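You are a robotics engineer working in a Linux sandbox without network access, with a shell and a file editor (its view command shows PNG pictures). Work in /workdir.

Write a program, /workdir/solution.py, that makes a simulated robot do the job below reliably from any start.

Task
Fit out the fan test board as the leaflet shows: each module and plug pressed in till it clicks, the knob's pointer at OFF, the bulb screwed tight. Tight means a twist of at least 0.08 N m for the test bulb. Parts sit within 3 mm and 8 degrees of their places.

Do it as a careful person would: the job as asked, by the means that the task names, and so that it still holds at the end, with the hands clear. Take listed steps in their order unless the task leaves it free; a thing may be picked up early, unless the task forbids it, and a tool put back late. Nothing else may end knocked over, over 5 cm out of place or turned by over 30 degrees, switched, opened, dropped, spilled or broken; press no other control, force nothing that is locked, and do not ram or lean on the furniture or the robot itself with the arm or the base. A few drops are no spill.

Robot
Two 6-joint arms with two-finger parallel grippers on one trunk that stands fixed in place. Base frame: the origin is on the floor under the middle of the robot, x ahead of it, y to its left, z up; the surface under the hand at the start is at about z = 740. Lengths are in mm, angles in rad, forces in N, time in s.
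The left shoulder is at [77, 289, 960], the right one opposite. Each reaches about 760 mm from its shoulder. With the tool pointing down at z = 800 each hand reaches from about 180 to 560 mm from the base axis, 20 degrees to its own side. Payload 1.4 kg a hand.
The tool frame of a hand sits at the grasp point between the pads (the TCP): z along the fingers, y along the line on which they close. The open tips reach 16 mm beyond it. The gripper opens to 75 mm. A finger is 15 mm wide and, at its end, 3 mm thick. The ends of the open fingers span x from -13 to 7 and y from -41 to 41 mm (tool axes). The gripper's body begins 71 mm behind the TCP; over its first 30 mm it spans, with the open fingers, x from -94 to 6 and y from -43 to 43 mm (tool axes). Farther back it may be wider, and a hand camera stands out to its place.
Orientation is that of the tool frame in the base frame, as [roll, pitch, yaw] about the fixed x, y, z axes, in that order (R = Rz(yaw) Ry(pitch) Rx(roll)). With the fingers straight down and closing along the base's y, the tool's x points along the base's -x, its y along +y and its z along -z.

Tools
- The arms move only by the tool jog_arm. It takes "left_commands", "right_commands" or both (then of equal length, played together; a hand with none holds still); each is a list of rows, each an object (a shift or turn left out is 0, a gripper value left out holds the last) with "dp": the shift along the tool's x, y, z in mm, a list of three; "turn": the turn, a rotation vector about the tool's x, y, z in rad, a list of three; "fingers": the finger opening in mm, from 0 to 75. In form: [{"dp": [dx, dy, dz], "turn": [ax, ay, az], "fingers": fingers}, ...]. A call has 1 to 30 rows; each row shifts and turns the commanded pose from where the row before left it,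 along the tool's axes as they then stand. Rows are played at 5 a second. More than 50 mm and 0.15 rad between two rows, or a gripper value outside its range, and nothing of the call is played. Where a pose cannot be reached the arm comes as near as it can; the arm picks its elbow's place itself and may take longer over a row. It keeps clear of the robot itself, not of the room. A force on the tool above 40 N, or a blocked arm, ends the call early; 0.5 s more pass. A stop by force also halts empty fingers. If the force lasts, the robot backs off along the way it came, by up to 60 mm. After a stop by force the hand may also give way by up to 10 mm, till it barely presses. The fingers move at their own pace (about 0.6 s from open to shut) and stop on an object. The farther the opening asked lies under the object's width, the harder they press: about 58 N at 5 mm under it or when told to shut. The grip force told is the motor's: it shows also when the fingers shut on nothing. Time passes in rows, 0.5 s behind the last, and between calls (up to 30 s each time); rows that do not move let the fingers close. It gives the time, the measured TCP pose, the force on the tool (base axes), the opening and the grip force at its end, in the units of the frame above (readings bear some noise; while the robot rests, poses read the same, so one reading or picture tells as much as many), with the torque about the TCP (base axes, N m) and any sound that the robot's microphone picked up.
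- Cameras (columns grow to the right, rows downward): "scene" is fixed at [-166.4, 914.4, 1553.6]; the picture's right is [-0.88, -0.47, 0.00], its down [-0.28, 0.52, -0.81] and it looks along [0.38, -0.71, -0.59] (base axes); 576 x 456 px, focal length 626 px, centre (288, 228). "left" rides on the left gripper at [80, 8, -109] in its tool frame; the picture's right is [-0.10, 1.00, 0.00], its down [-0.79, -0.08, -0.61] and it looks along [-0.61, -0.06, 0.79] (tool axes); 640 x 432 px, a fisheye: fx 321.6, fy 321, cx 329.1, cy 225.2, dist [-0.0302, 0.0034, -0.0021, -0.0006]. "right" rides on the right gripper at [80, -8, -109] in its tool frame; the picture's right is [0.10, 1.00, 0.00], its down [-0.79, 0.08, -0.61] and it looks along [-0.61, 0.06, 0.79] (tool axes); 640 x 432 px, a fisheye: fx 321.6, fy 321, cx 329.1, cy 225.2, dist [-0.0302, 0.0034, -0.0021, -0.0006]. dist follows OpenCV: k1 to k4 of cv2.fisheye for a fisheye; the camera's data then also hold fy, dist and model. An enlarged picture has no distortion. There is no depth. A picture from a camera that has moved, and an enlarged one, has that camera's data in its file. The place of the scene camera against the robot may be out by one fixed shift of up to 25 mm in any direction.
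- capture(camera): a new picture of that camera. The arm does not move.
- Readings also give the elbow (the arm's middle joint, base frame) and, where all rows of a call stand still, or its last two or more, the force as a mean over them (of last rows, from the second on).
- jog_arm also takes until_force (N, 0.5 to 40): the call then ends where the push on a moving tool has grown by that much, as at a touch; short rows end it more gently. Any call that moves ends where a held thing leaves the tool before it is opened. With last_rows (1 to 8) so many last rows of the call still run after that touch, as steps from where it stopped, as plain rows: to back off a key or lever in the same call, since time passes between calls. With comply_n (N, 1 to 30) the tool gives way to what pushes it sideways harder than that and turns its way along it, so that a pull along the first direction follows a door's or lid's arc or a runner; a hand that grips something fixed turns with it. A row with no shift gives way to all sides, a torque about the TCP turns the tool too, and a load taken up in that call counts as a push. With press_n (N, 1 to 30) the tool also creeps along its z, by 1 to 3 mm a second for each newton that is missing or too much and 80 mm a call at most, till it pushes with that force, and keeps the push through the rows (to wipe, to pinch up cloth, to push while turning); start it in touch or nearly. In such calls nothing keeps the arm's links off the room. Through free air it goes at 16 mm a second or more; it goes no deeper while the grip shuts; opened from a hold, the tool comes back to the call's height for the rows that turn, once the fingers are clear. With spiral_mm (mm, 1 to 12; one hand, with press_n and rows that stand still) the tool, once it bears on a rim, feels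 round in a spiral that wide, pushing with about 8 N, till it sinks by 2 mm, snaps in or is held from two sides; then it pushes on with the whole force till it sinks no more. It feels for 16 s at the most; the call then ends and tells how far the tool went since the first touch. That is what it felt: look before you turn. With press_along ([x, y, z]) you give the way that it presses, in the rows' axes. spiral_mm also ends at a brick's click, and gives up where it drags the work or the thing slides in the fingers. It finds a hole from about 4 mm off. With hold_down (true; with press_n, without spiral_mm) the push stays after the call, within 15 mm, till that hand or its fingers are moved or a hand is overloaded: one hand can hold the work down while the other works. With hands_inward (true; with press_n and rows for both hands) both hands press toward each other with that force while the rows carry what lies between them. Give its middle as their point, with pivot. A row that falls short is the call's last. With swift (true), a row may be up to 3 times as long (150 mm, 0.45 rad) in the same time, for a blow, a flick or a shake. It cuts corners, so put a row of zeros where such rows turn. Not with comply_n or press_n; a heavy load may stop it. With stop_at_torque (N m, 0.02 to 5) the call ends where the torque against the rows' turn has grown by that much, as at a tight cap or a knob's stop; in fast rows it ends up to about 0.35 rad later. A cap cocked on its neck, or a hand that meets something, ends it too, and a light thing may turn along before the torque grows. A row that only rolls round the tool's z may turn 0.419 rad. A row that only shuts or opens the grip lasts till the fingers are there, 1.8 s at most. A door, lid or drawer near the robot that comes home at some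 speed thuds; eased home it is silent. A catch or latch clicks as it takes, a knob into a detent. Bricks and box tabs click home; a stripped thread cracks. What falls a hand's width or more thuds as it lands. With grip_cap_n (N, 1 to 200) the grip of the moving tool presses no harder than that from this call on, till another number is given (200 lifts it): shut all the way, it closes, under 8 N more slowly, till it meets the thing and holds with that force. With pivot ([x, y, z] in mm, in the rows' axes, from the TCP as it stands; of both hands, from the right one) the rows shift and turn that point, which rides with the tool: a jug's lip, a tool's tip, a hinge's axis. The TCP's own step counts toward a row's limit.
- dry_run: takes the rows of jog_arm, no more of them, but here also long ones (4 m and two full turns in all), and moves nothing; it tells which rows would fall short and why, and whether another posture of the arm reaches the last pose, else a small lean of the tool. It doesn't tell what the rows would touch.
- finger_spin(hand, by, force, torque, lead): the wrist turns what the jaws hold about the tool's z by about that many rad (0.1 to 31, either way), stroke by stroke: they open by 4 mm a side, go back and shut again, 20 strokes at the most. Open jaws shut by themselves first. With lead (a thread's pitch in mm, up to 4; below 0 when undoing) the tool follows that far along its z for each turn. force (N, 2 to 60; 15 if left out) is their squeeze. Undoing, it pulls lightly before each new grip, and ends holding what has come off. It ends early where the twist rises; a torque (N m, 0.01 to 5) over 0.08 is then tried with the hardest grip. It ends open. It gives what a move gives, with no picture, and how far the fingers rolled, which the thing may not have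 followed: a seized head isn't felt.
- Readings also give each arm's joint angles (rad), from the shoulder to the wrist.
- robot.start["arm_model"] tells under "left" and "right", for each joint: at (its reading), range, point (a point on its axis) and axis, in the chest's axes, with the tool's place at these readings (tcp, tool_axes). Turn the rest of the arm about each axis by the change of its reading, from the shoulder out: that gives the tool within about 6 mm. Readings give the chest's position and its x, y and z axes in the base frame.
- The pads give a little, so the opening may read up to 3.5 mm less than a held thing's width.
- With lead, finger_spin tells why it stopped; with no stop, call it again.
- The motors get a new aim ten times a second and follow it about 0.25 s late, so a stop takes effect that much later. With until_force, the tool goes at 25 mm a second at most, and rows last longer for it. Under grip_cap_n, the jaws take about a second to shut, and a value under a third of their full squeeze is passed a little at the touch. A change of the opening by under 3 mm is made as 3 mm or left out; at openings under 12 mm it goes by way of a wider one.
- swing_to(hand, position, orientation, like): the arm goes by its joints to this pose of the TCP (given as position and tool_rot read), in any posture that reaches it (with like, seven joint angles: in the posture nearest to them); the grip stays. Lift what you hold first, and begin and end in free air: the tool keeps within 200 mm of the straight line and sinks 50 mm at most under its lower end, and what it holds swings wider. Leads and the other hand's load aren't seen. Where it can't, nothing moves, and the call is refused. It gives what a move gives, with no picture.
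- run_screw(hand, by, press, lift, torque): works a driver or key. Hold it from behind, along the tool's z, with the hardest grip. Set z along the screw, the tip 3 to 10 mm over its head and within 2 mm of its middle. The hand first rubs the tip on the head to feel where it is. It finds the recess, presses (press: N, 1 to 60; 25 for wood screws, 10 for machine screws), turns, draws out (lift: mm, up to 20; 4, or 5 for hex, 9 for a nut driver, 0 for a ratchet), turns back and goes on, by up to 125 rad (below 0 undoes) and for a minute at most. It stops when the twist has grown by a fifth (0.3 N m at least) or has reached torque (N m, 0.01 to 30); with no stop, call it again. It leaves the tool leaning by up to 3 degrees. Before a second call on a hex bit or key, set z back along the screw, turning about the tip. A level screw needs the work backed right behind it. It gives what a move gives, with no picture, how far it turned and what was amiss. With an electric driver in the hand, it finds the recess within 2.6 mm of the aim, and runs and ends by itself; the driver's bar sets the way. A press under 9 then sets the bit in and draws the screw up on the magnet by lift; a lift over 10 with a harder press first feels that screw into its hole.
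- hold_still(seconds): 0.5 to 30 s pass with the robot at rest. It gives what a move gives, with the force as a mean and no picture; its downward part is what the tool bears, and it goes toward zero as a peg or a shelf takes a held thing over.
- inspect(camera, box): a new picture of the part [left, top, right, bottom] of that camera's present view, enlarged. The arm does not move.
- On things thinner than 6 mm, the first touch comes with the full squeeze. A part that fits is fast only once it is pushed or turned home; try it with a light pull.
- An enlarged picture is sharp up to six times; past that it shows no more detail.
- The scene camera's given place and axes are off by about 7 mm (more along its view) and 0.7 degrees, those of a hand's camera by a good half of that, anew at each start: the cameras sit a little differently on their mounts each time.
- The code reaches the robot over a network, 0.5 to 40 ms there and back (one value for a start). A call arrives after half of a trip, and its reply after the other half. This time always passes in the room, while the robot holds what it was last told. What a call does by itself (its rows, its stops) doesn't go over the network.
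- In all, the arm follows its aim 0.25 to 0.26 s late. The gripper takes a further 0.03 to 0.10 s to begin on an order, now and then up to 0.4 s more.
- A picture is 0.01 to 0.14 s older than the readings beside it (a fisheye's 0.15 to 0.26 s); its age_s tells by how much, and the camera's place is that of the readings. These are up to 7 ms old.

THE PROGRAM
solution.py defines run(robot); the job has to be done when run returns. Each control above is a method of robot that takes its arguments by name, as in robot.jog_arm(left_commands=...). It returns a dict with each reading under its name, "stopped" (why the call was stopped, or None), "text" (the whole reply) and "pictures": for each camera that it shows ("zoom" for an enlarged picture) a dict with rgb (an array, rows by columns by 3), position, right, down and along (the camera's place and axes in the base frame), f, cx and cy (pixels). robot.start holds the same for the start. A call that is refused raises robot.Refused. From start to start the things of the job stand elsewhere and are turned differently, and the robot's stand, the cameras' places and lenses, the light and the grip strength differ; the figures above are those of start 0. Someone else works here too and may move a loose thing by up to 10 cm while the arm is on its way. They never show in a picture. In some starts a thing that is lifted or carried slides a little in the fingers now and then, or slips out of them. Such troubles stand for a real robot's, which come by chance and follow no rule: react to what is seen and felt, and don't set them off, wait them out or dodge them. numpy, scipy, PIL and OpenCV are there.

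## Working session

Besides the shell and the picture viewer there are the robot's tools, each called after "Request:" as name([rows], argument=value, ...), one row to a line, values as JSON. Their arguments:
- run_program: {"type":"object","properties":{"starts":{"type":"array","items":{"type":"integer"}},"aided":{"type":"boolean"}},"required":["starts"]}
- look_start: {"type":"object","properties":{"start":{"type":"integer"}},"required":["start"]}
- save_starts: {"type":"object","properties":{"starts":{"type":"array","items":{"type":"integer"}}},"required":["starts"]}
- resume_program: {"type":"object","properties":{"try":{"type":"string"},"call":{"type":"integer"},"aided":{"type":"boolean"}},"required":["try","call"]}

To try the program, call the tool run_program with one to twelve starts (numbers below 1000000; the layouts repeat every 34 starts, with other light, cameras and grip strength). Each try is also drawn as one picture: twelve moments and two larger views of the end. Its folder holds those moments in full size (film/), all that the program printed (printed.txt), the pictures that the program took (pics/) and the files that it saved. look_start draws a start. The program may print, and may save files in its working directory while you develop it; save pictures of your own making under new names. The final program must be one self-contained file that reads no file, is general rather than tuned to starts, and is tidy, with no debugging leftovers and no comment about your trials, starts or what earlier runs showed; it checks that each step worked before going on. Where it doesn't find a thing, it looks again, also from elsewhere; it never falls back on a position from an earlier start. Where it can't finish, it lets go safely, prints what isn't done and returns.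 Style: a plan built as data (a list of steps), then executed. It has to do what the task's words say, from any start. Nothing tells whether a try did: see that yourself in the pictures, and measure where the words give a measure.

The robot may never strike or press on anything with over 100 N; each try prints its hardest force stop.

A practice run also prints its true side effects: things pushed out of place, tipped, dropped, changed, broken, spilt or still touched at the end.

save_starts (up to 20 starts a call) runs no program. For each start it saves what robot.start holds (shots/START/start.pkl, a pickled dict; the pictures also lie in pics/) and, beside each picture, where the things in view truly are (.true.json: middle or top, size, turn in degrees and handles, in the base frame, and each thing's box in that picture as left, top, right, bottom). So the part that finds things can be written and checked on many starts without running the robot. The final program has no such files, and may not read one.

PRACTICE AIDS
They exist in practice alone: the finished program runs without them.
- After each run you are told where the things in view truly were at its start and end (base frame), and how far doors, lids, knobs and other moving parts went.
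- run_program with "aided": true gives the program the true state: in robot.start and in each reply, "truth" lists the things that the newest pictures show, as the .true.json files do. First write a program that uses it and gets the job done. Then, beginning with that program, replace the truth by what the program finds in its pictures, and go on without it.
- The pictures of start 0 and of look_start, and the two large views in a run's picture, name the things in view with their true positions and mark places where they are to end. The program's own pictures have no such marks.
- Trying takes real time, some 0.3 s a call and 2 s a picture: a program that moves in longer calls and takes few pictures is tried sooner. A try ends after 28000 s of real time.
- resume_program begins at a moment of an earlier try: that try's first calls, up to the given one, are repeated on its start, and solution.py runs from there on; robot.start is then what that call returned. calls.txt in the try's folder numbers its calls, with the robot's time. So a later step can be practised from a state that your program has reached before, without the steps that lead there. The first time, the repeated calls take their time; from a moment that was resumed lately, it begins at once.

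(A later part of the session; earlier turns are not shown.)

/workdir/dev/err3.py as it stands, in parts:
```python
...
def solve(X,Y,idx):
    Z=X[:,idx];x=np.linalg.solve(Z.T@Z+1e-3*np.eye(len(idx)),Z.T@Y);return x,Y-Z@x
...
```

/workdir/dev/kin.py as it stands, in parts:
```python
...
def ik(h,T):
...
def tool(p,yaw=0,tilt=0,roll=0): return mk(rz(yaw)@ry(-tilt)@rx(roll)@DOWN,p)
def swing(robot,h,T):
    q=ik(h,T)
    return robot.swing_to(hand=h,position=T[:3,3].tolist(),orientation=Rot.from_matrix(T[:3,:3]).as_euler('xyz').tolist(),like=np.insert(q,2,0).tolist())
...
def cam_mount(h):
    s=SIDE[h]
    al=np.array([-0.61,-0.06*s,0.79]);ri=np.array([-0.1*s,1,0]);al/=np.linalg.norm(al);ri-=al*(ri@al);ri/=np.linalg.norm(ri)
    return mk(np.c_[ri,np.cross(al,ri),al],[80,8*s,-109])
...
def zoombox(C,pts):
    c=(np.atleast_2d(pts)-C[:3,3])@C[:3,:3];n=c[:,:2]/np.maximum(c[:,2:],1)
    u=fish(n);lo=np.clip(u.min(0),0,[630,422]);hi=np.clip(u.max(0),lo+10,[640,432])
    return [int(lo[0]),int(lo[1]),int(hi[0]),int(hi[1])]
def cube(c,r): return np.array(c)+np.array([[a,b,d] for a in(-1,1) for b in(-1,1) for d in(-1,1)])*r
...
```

View /workdir/tmp/p0.png

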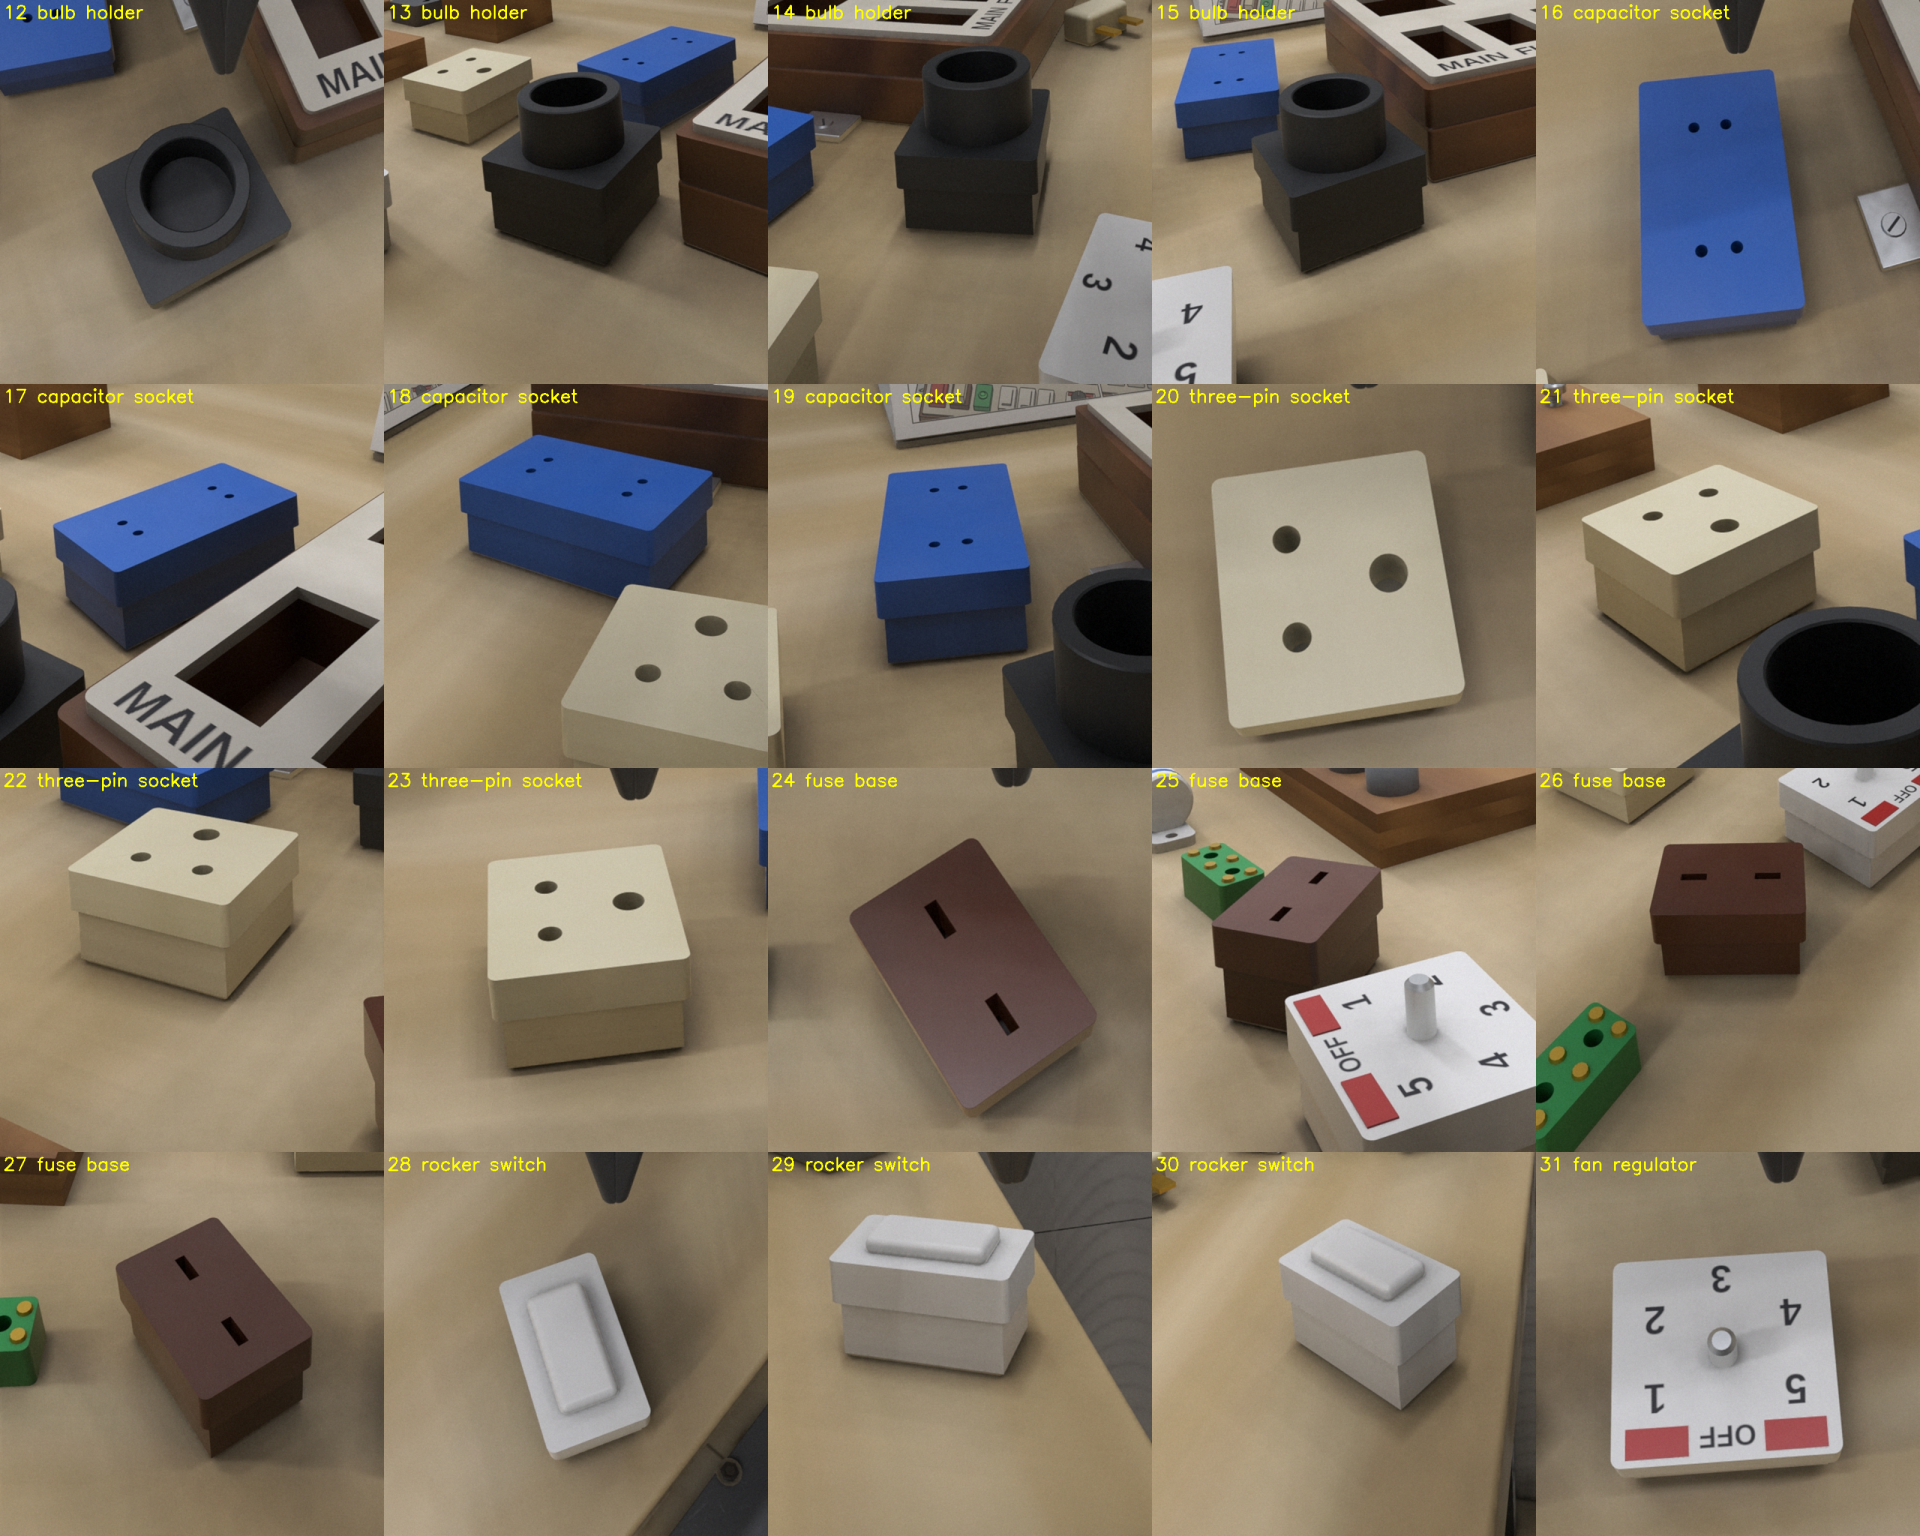

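View /workdir/tmp/p1.png

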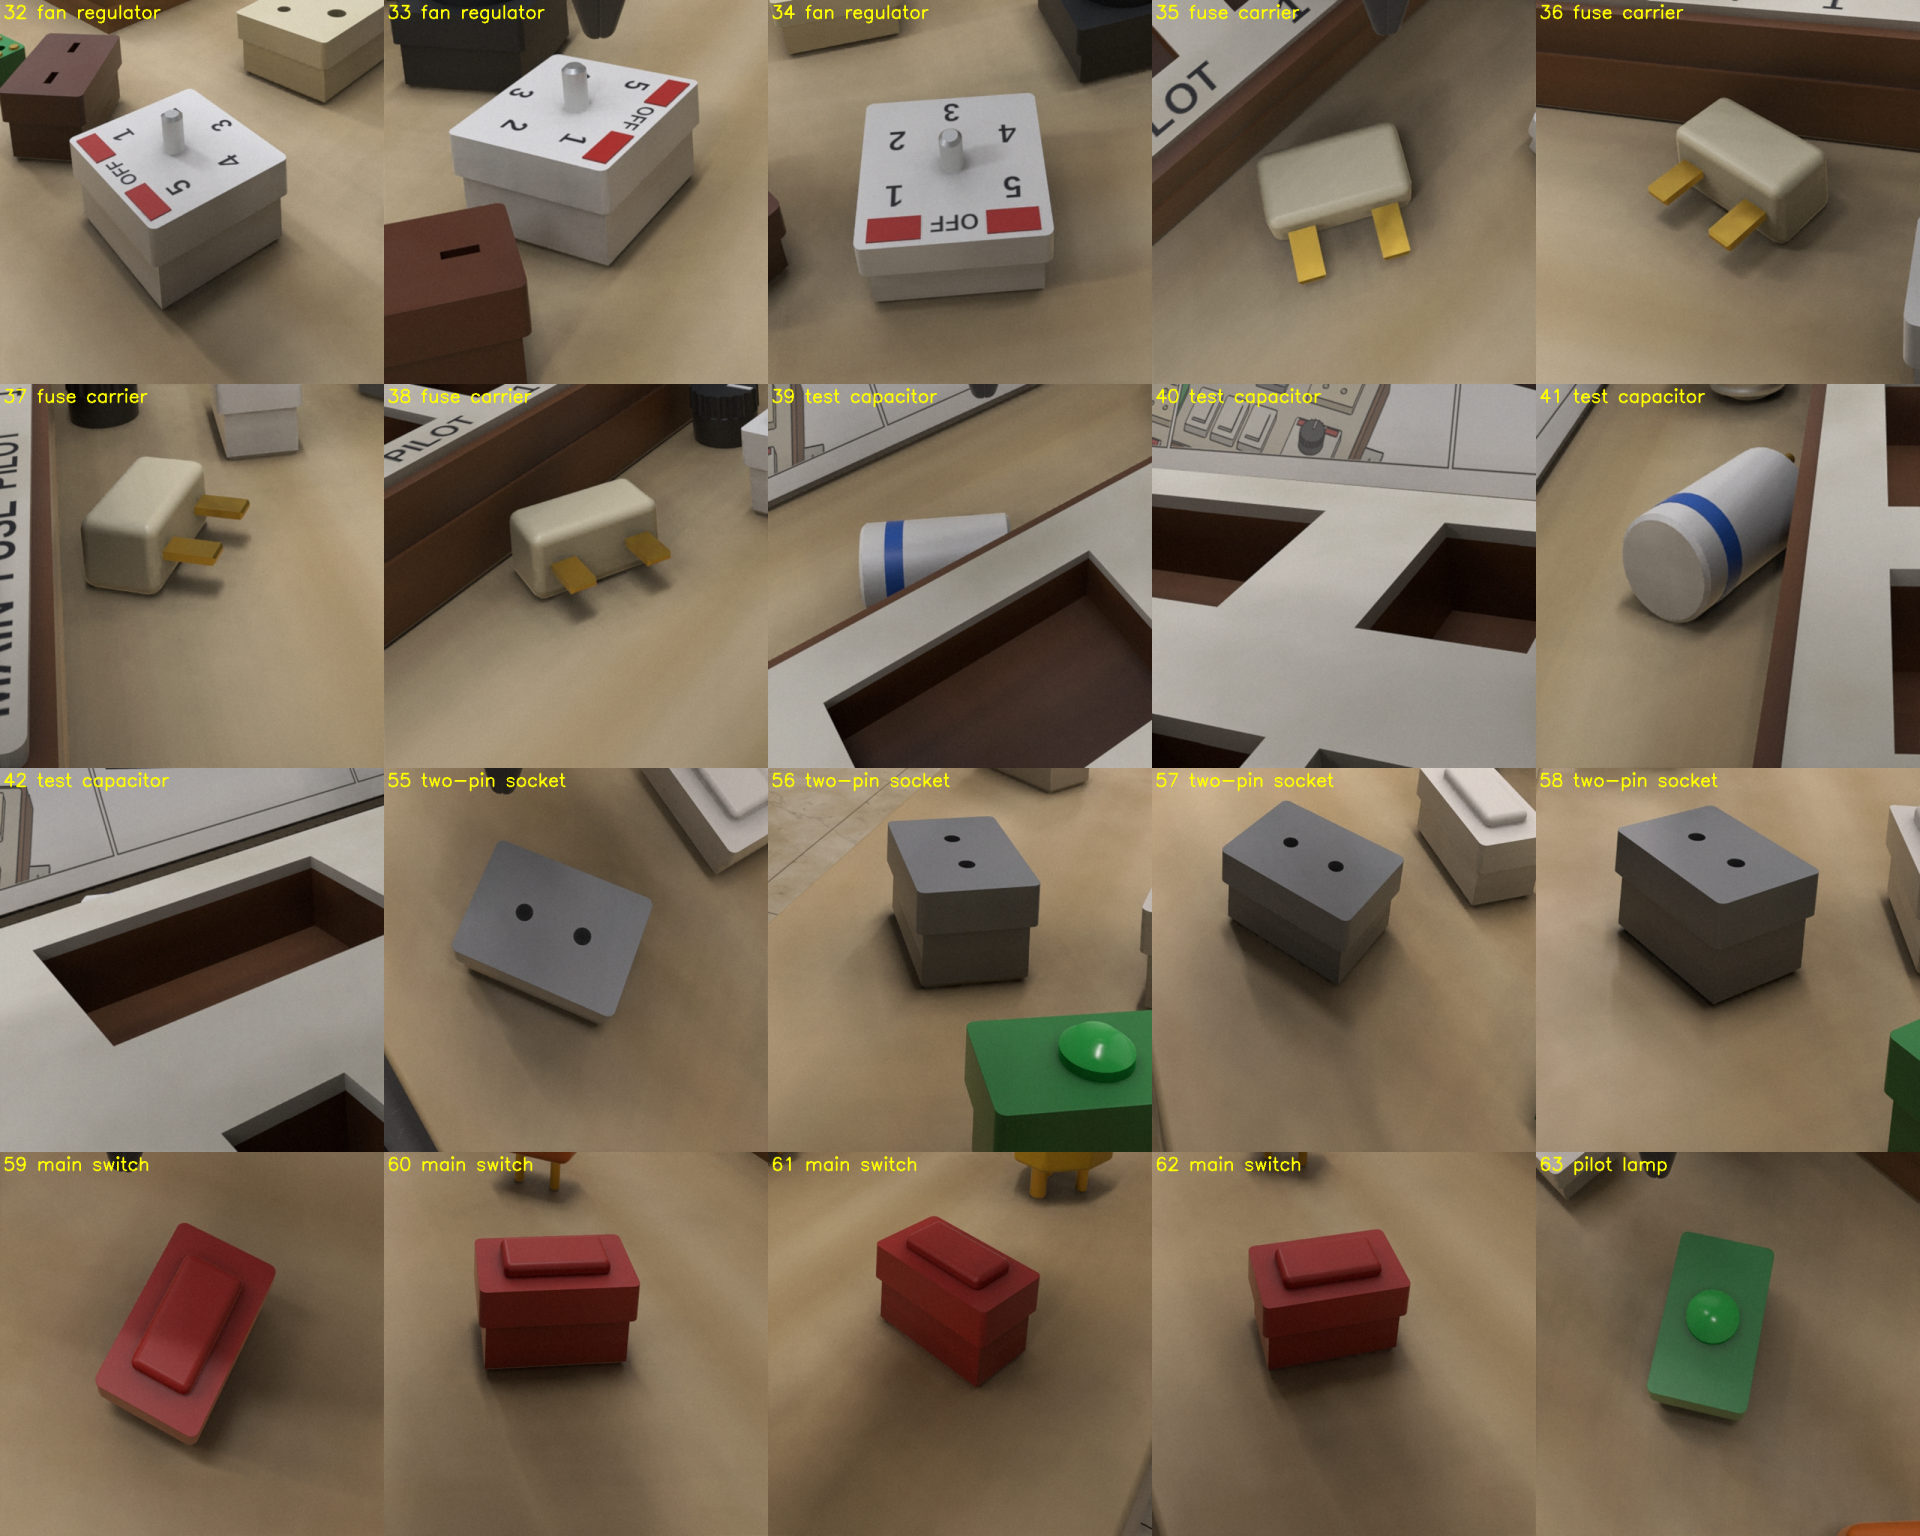

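View /workdir/tmp/p2.png

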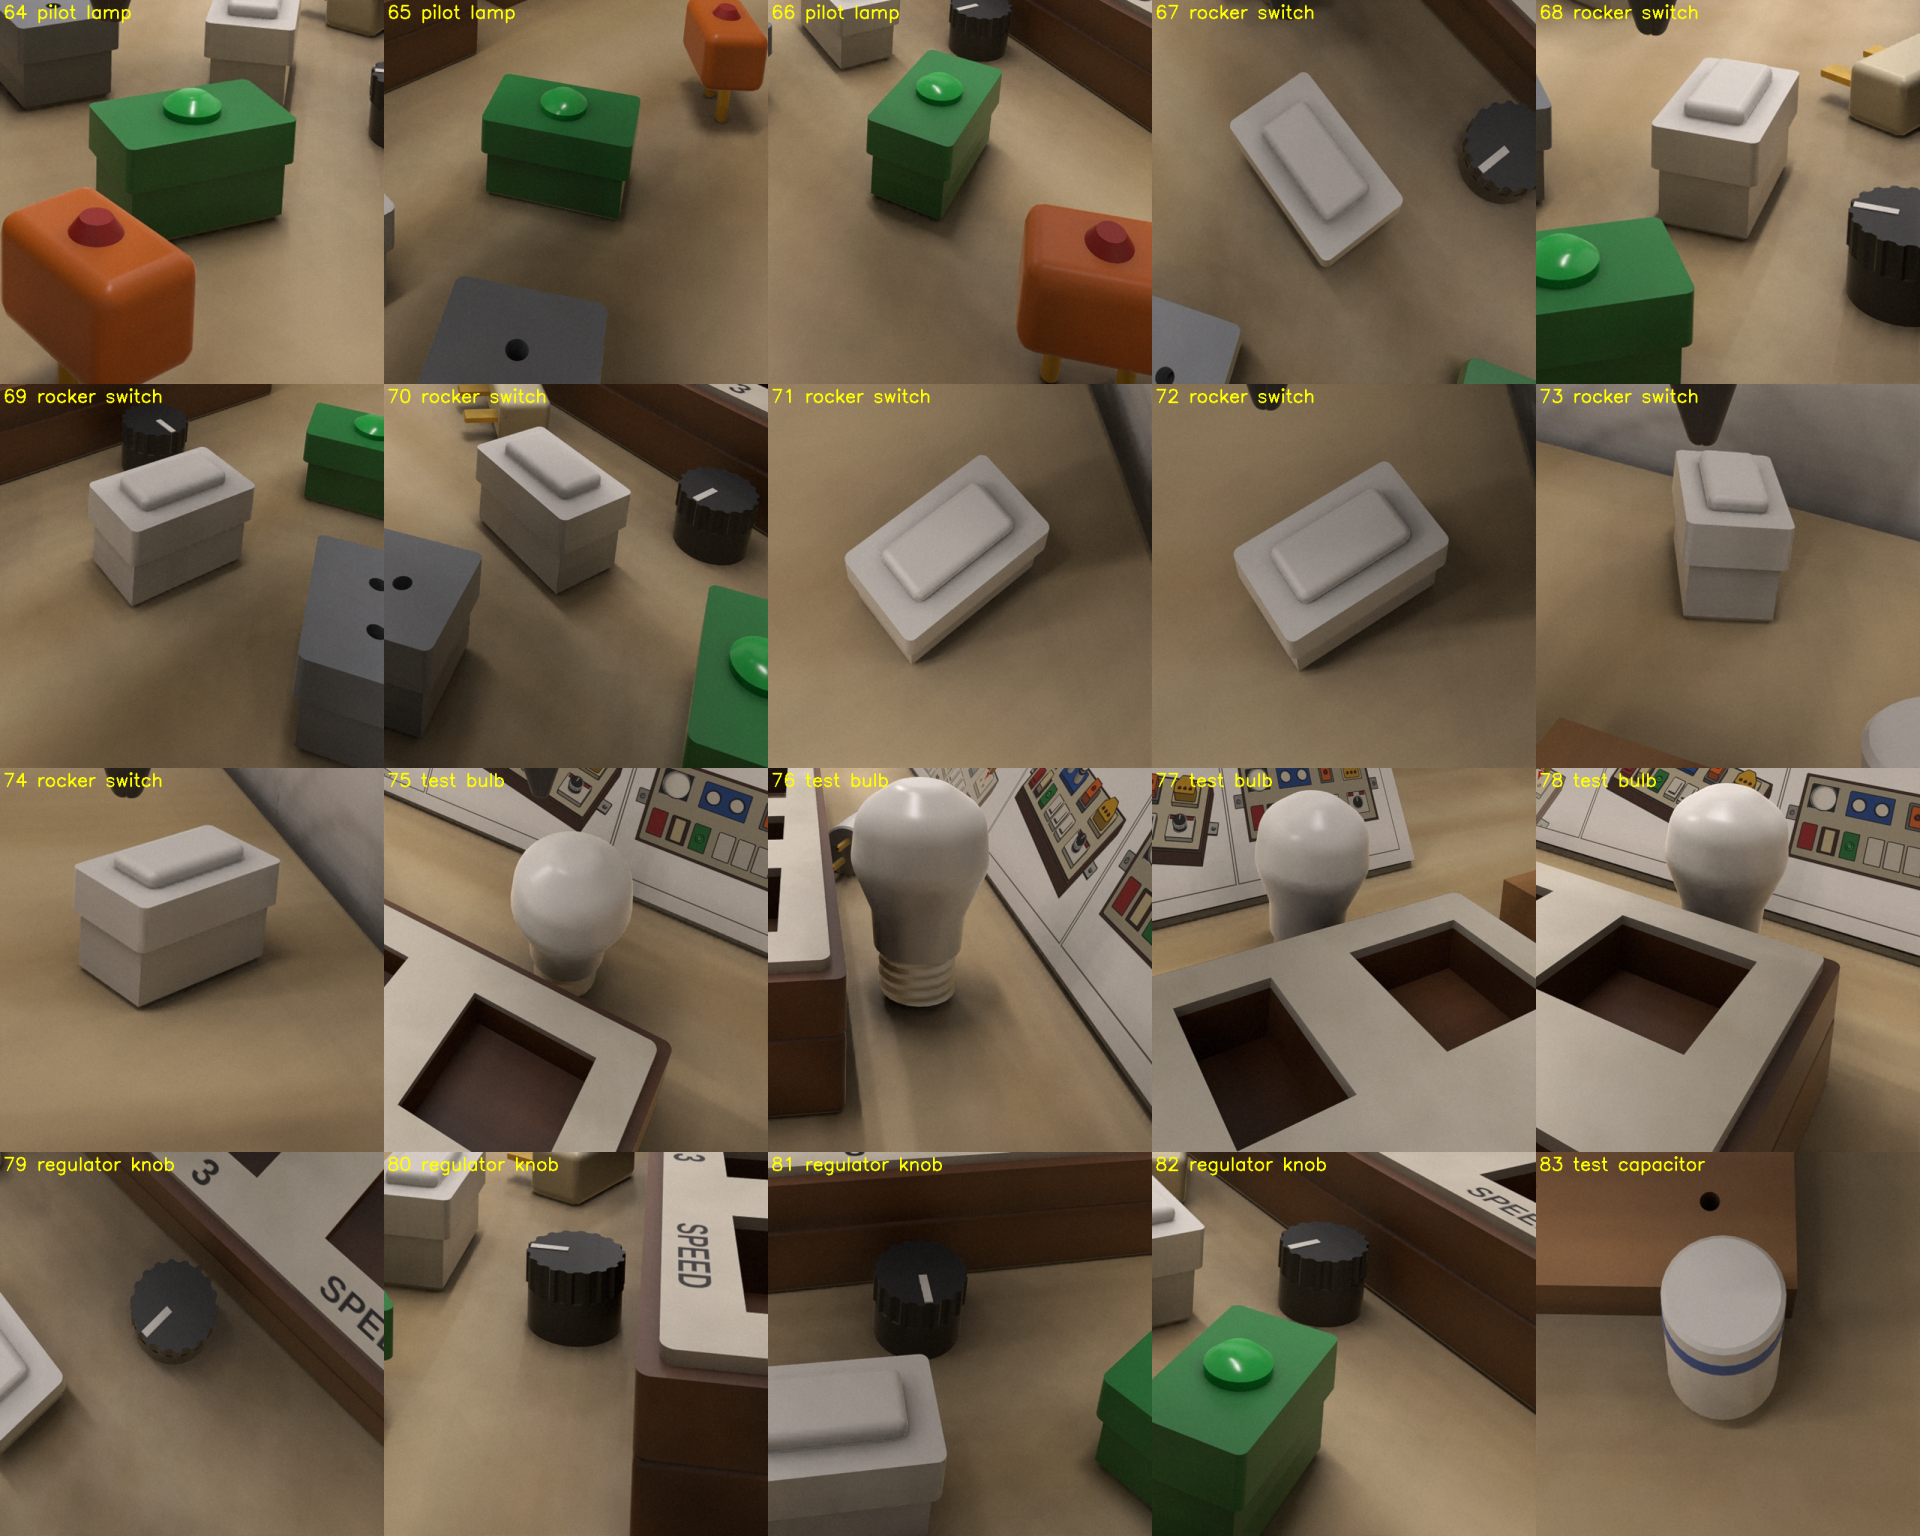

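View /workdir/tmp/p3.png

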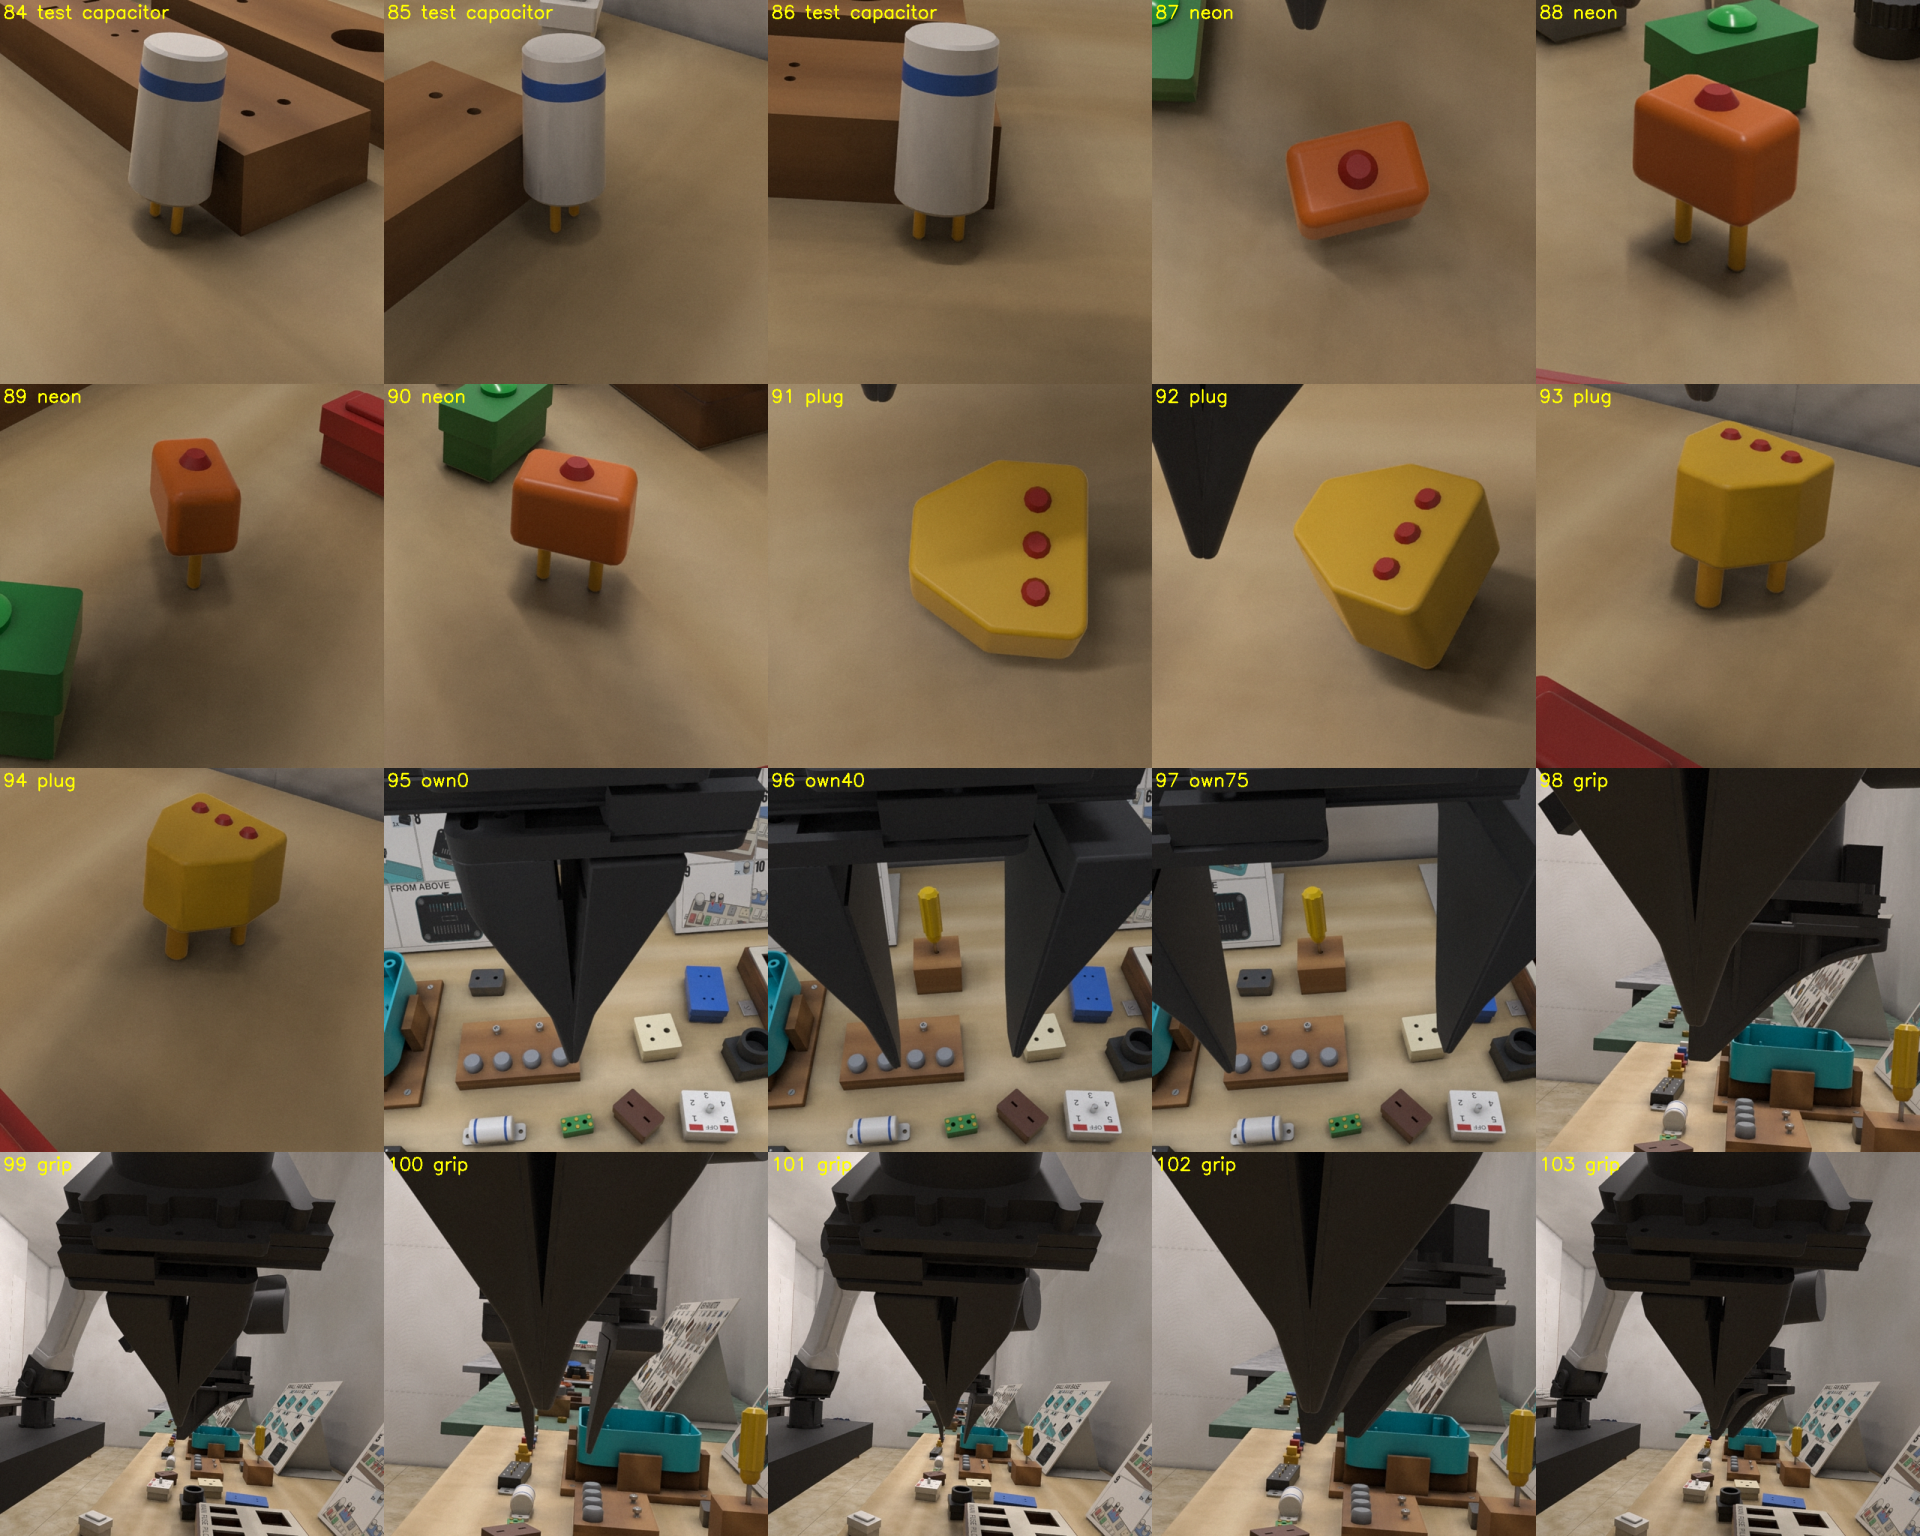

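```bash
cd /workdir
cat > dev/e5.py <<'EOF'
def run(robot):
    log=[]
    robot.jog_arm(left_commands=[{'fingers':40}]*3,right_commands=[{'fingers':0}]*3)
    def shot(h,tag,box):
        r=robot.hold_still(seconds=0.8)
        z=robot.inspect(camera=h,box=box)
        r['pic']=z['pictures']['zoom'];r['h']=h;r['tag']=tag;log.append(r)
    V=tool([380,-200,1040],np.pi/2,1.1);print(ik('right',V))
    swing(robot,'right',V)
    for yaw in (0,-np.pi/2,-np.pi/4,0.9):
        T=tool([380,120,900],yaw,0);swing(robot,'left',T)
        C=V@cam_mount('right')
        shot('right','tip',zoombox(C,cube((T@[-30,0,-35,1])[:3],60)))
        shot('right','all',zoombox(C,cube((T@[-10,0,-90,1])[:3],120)))
    swing(robot,'right',tool([250,-400,1030],0,0))
    swing(robot,'left',tool([330,200,1000],0,-0.6))
    for w in (0,30,50,75):
        robot.jog_arm(left_commands=[{'fingers':w}]*4)
        shot('left','own',[220,150,440,370])
    pickle.dump(log,open('log.pkl','wb'))
EOF
python3 -c "
import sys; sys.path.insert(0,'/workdir/dev')
from kin import *
for z in (950,1000,1040):
  for t in (1.1,1.2,1.3): V=tool([380,-200,z],np.pi/2,t);print(z,t,ik('right',V),(V@cam_mount('right'))[:3,3])"; cat dev/kin.py dev/e5.py > solution.py
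```

```text
950 1.1 [-0.09  0.28  1.84  1.2   0.48 -1.76] [ 388.   -333.43  928.15]
950 1.2 [-0.12  0.34  1.83  1.28  0.39 -1.9 ] [ 388.   -330.58  914.93]
950 1.3 None [ 388.   -326.43  902.07]
1000 1.1 [-0.09  0.24  1.68  1.39  0.48 -1.76] [ 388.   -333.43  978.15]
1000 1.2 [-0.12  0.29  1.68  1.47  0.39 -1.9 ] [ 388.   -330.58  964.93]
1000 1.3 None [ 388.   -326.43  952.07]
1040 1.1 None [ 388.   -333.43 1018.15]
1040 1.2 None [ 388.   -330.58 1004.93]
1040 1.3 None [ 388.   -326.43  992.07]
```

```bash
cd /workdir; sed -i 's/V=tool(\[380,-200,1040\]/V=tool([380,-170,1000]/; s/T=tool(\[380,120,900\],yaw,0)/T=tool([380,120,850],yaw,0)/' dev/e5.py; cat dev/kin.py dev/e5.py > solution.py
mkdir -p src; cat > src/10_geom.py <<'EOF'
# ---------------------------------------------------------------- rigid motions

def unit(v):
    return v / np.maximum(np.linalg.norm(v, axis=-1, keepdims=True), 1e-12)


def rx(a):
    c, s = math.cos(a), math.sin(a)
    return np.array([[1, 0, 0], [0, c, -s], [0, s, c]])


def ry(a):
    c, s = math.cos(a), math.sin(a)
    return np.array([[c, 0, s], [0, 1, 0], [-s, 0, c]])


def rz(a):
    c, s = math.cos(a), math.sin(a)
    return np.array([[c, -s, 0], [s, c, 0], [0, 0, 1]])


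def frame(R=None, p=(0, 0, 0)):
    T = np.eye(4)
    if R is not None:
        T[:3, :3] = R
    T[:3, 3] = p
    return T


def shift(x=0, y=0, z=0):
    return frame(None, (x, y, z))


def inv(T):
    return frame(T[:3, :3].T, -T[:3, :3].T @ T[:3, 3])


def apply(T, points):
    return np.asarray(points) @ T[:3, :3].T + T[:3, 3]


def turn(vector):
    return cv2.Rodrigues(np.asarray(vector, float).reshape(3, 1))[0]


def turn_of(R):
    skew = np.array([R[2, 1] - R[1, 2], R[0, 2] - R[2, 0], R[1, 0] - R[0, 1]]) / 2
    sine, cosine = math.sqrt(skew @ skew), (R[0, 0] + R[1, 1] + R[2, 2] - 1) / 2
    if sine < 1e-6:
        return skew if cosine > 0 else cv2.Rodrigues(np.ascontiguousarray(R))[0].ravel()
    return skew * math.atan2(sine, cosine) / sine


def twist(x):
    """The motion made of a shift x[:3] and a rotation vector x[3:]."""
    return frame(turn(x[3:]), x[:3])


def twist_of(T):
    return np.concatenate([T[:3, 3], turn_of(T[:3, :3])])


def adjoint(T):
    """Carries small twists from the frame T into the frame that T is given in."""
    R, (x, y, z) = T[:3, :3], T[:3, 3]
    A = np.zeros((6, 6))
    A[:3, :3] = A[3:, 3:] = R
    A[:3, 3:] = np.array([[0, -z, y], [z, 0, -x], [-y, x, 0]]) @ R
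    return A


def stiffness(mm, degrees):
    """Information matrix of a pose that is known to so many mm and degrees along its axes."""
    return np.diag(1 / np.r_[np.broadcast_to(mm, 3), np.radians(np.broadcast_to(degrees, 3))] ** 2)


def wrap(a):
    return (a + np.pi) % (2 * np.pi) - np.pi


def heading(v):
    return math.atan2(v[1], v[0])


def grid(*axes):
    return np.stack(np.meshgrid(*axes, indexing="ij"), -1).reshape(-1, len(axes)).astype(float)


EOF
cat > src/20_shapes.py <<'EOF'
# ---------------------------------------------------------------- shapes

def circle(r, x=0, y=0, n=24):
    a = np.arange(n) * 2 * np.pi / n
    return np.c_[x + r * np.cos(a), y + r * np.sin(a)]


def rounded(corners, r, inset=0):
    """Outline of a counter-clockwise polygon with corners rounded to radius r."""
    corners = np.asarray(corners, float)
    along = unit(np.roll(corners, -1, 0) - corners)
    outward = np.c_[along[:, 1], -along[:, 0]]
    points = []
    for corner, a, b in zip(corners, np.roll(outward, 1, 0), outward):
        centre = corner - r * (a + b) / (1 + a @ b)
        points += [centre + (r - inset) * unit(a + t * (b - a)) for t in (0, 0.36, 0.64, 1)]
    return np.array(points)


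def rect(w, d, x=0, y=0):
    return np.array([[-w, -d], [w, -d], [w, d], [-w, d]]) / 2 + [x, y]


def at(outline, z):
    return np.c_[outline, np.full(len(outline), z)]


def prism(outline, bottom, top):
    return [at(outline, bottom), at(outline, top)]


def lathe(profile, x=0, y=0, n=24):
    return [at(circle(r, x, y, n), z) for r, z in profile]


def pillow(corners, r, bottom, top, fillet):
    """A prism with rounded corners and filleted top and bottom edges."""
    steps = [(fillet * (1 - math.sin(a)), fillet * (1 - math.cos(a))) for a in np.linspace(0, np.pi / 2, 4)]
    return ([at(rounded(corners, r, i), bottom + h) for i, h in steps]
            + [at(rounded(corners, r, i), top - h) for i, h in steps[::-1]])


class Shape:
    """Convex solids, each lofted through rings, and outlines drawn on them, as sampled edges."""

    def __init__(self, solids, marks=(), spacing=2.0):
        self.hulls, edges = [], []
        for rings in solids:
            a = np.array(rings, float)
            b = np.roll(a, -1, 1)
            sides = unit(np.cross(b[1:] - a[:-1], a[1:] - b[:-1]))
            ends = [sign * unit(np.cross(a[k], b[k]).sum(0)) for sign, k in ((-1, 0), (1, -1))]
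            normals = np.vstack([sides.reshape(-1, 3), ends])
            self.hulls.append(np.c_[normals, (a.reshape(-1, 3) @ normals.T).max(0)])
            faces = np.concatenate([np.broadcast_to(ends[0], a[:1].shape), sides, np.broadcast_to(ends[1], a[:1].shape)])
            for p, q, m, n in ((a, b, faces[:-1], faces[1:]), (a[:-1], a[1:], sides, np.roll(sides, 1, 1))):
                edges.append(np.concatenate([p, q, m, n, (m * n).sum(-1, keepdims=True) < 0.78], -1).reshape(-1, 13))
        for ring, normal in marks:
            normal = np.broadcast_to(normal, ring.shape)
            edges.append(np.c_[ring, np.roll(ring, -1, 0), normal, normal, np.ones(len(ring))])
        edges = np.vstack(edges)
        length = np.linalg.norm(edges[:, 3:6] - edges[:, :3], axis=1)
        count = np.ceil(length / spacing + 0.013).astype(int)
        owner = np.repeat(np.arange(len(edges)), count)
        t = ((np.arange(len(owner)) - (np.cumsum(count) - count)[owner] + 0.5) / count[owner])[:, None]
        edges = edges[owner]
        self.points = edges[:, :3] * (1 - t) + edges[:, 3:6] * t
        self.tangents = unit(edges[:, 3:6] - edges[:, :3])
        self.faces = edges[:, 6:9], edges[:, 9:12]
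        self.sharp = edges[:, 12] > 0
        self.weights = (length / count)[owner]
        self.corners = np.vstack([np.vstack(rings) for rings in solids])
        self.low, self.high = self.corners.min(0), self.corners.max(0)
        self.centre = (self.low + self.high) / 2
        self.radius = np.linalg.norm(self.corners - self.centre, axis=1).max()

    def hides(self, points, eye, margin):
        """Which points lie behind the shape, grown by margin, as seen from eye."""
        hidden = np.zeros(len(points), bool)
        for hull in self.hulls:
            near = points @ hull[:, :3].T - hull[:, 3] - margin
            step = near - (hull[:, :3] @ eye - hull[:, 3] - margin)
            t = near / np.where(abs(step) < 1e-9, 1e-9, step)
            hidden |= np.where(step > 0, t, 0).max(1, initial=0) < np.where(step > 0, 1, t).min(1, initial=1)
        return hidden

    def seen_from(self, eye):
        """Indices of the edge samples that show from eye, and which of them lie on the outline."""
        rays = eye - self.points
        a, b = ((face * rays).sum(1) > 0 for face in self.faces)
        index = np.flatnonzero((a != b) | (a & self.sharp))
        index = index[~self.hides(self.points[index], eye, -0.12)]
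        return index, (a != b)[index]

    def distance(self, points):
        """A lower bound on each point's distance from the shape."""
        return np.min([(points @ hull[:, :3].T - hull[:, 3]).max(1) for hull in self.hulls], 0)


EOF
cat > src/30_vision.py <<'EOF'
# ---------------------------------------------------------------- fitting shapes to pictures

class View:
    """An undistorted picture with its camera's pose and the things that may hide part of it."""

    def __init__(self, picture, camera, covers=()):
        self.rgb, self.f = picture["rgb"], picture["f"]
        self.middle = np.array([picture["cx"], picture["cy"]]) - 0.5
        self.size = np.array(self.rgb.shape[1::-1])
        self.camera, self.covers = camera, list(covers)
        self.levels = {}

    def level(self, k):
        """Log brightness and two log colour ratios, at 1 / 2 ** k of the full size."""
        if k not in self.levels:
            if k:
                self.levels[k] = cv2.pyrDown(self.level(k - 1))
            else:
                smooth = cv2.GaussianBlur(self.rgb.astype(np.float32), (0, 0), 0.7)
                self.levels[k] = cv2.transform(cv2.log(smooth + 14), OPPONENT)
        return self.levels[k]

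    def pixels(self, points):
        c = apply(inv(self.camera), points)
        return c[..., :2] / np.maximum(c[..., 2:], 1) * self.f + self.middle

    def shows(self, points, border=3, but=None):
        """Which points fall in the picture and are hidden by none of the covers."""
        uv = self.pixels(points)
        good = ((uv > border) & (uv < self.size - 1 - border)).all(1)
        eye = self.camera[:3, 3]
        for shape, pose, margin in self.covers:
            if pose is but or not good.any():
                continue
            back = inv(pose)
            local, origin = apply(back, points[good]), apply(back, eye)
            rays = local - origin
            t = np.clip(rays @ (shape.centre - origin) / (rays * rays).sum(1), 0, 1)
            near = np.linalg.norm(origin + t[:, None] * rays - shape.centre, axis=1) < shape.radius + margin
            if near.any():
                good[np.flatnonzero(good)[near]] = ~shape.hides(local[near], origin, margin)
        return good

    def edges(self, shape, pose, most, but=None):
        """At most so many evenly spread edge samples of the shape that show, and the share that shows."""
        index, _ = shape.seen_from(apply(inv(pose), self.camera[:3, 3]))
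        if len(index) > most:
            total = np.cumsum(shape.weights[index])
            index = index[np.searchsorted(total, (np.arange(most) + 0.5) / most * total[-1])]
        good = self.shows(apply(pose, shape.points[index]), but=but)
        return index[good], good.mean() if len(good) else 0.0

    def lines(self, shape, pose, index):
        """Pixels and normals of edge samples, and how a twist of the shape moves them along the normals."""
        T = inv(self.camera) @ pose
        local = shape.points[index]
        c, d = apply(T, local), shape.tangents[index] @ T[:3, :3].T
        flat = c[:, :2] / c[:, 2:]
        along = unit(d[:, :2] - flat * d[:, 2:])
        normal = np.c_[-along[:, 1], along[:, 0]]
        pull = (np.c_[normal, -(normal * flat).sum(1)] * self.f / c[:, 2:]) @ T[:3, :3]
        return flat * self.f + self.middle, normal, np.c_[pull, np.cross(local, pull)]

    def crossings(self, uv, normal, reach):
        """Offsets and strengths of the picture's edges across each line, within reach pixels."""
        k = int(np.clip(math.floor(math.log2(reach / 7)), 0, 3))
        step = 2 ** k * 0.7
        count = int(reach / step) + 2
        offsets = np.arange(-count, count + 1) * step
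        along = np.c_[normal[:, 1], -normal[:, 0]] * 2 ** k * 1.3
        base = uv[:, None] + offsets[:, None] * normal[:, None]
        left, mid, right = (cv2.remap(self.level(k), ((base + s * along[:, None]) / 2 ** k).astype(np.float32), None,
                                      cv2.INTER_LINEAR, borderMode=cv2.BORDER_REPLICATE) for s in (-1, 0, 1))
        profile = (left + mid + right) / 3
        across = np.linalg.norm(profile[:, 2:] - profile[:, :-2], axis=2) / 1.4
        aslant = np.linalg.norm(left - right, axis=2)[:, 2:-2] / 2.6
        a, b, c = across[:, :-2], across[:, 1:-1], across[:, 2:]
        peak = (b > a) & (b >= c)
        fine = np.where(peak, 0.5 * (a - c) / np.minimum(a - 2 * b + c, -1e-9), 0)
        strength = peak * b ** 2 / (b ** 2 + 4 * aslant ** 2 + 0.022 ** 2) * np.sqrt(b / (b.max(1, keepdims=True) + 1e-9))
        return offsets[2:-2] + fine * step, strength


Fit = namedtuple("Fit", "pose score information shown")


def fit_shape(views, shape, pose, prior, reach, start=None, but=None, most=220):
    """Refines a pose on the edges in the views, searching reach mm at first.

    prior is the information matrix of pose, in the shape's frame.
    """
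    T = pose if start is None else start
    score, shown, information = 0.0, 0.0, np.zeros((6, 6))
    spans = [reach * 0.45 ** k for k in range(6) if reach * 0.45 ** k > 0.55] + [0.5, 0.5]
    for span in spans:
        rows, shown = [], 0.0
        for view in views:
            scale = view.f / np.linalg.norm(apply(T, shape.centre) - view.camera[:3, 3])
            index, share = view.edges(shape, T, most, but)
            shown = max(shown, share)
            if len(index) >= 8:
                uv, normal, jacobian = view.lines(shape, T, index)
                pixels = max(span * scale, 2.2)
                rows.append((jacobian, *view.crossings(uv, normal, pixels * 1.3), pixels / 2))
        if not rows:
            return Fit(T, 0.0, np.zeros((6, 6)), 0.0)
        x, away = np.zeros(6), twist_of(inv(pose) @ T)
        for _ in range(5):
            information, push, hits = np.zeros((6, 6)), np.zeros(6), []
            for jacobian, offsets, strength, sigma in rows:
                w = strength * np.exp(-0.5 * ((offsets - (jacobian @ x)[:, None]) / sigma) ** 2)
                total = w.sum(1)
                goal = (w * offsets).sum(1) / (total + 1e-9)
                weight = total / (total + 0.2) / (4 * sigma ** 2)
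                information += jacobian.T @ (jacobian * weight[:, None])
                push += jacobian.T @ (goal * weight)
                hits.append(w.max(1))
            x = np.linalg.solve(information + prior, push - prior @ away)
        T = T @ twist(x)
        score = float(np.concatenate(hits).mean())
    return Fit(T, score, information, shown)


EOF
cat > src/00_head.py <<'EOF'
import math
from collections import namedtuple

import cv2
import numpy as np

cv2.setNumThreads(1)
OPPONENT = np.array([[0.33, 0.34, 0.33], [1.2, -1.2, 0], [-0.7, -0.7, 1.4]], np.float32)

EOF
```

```text
(no output)
```

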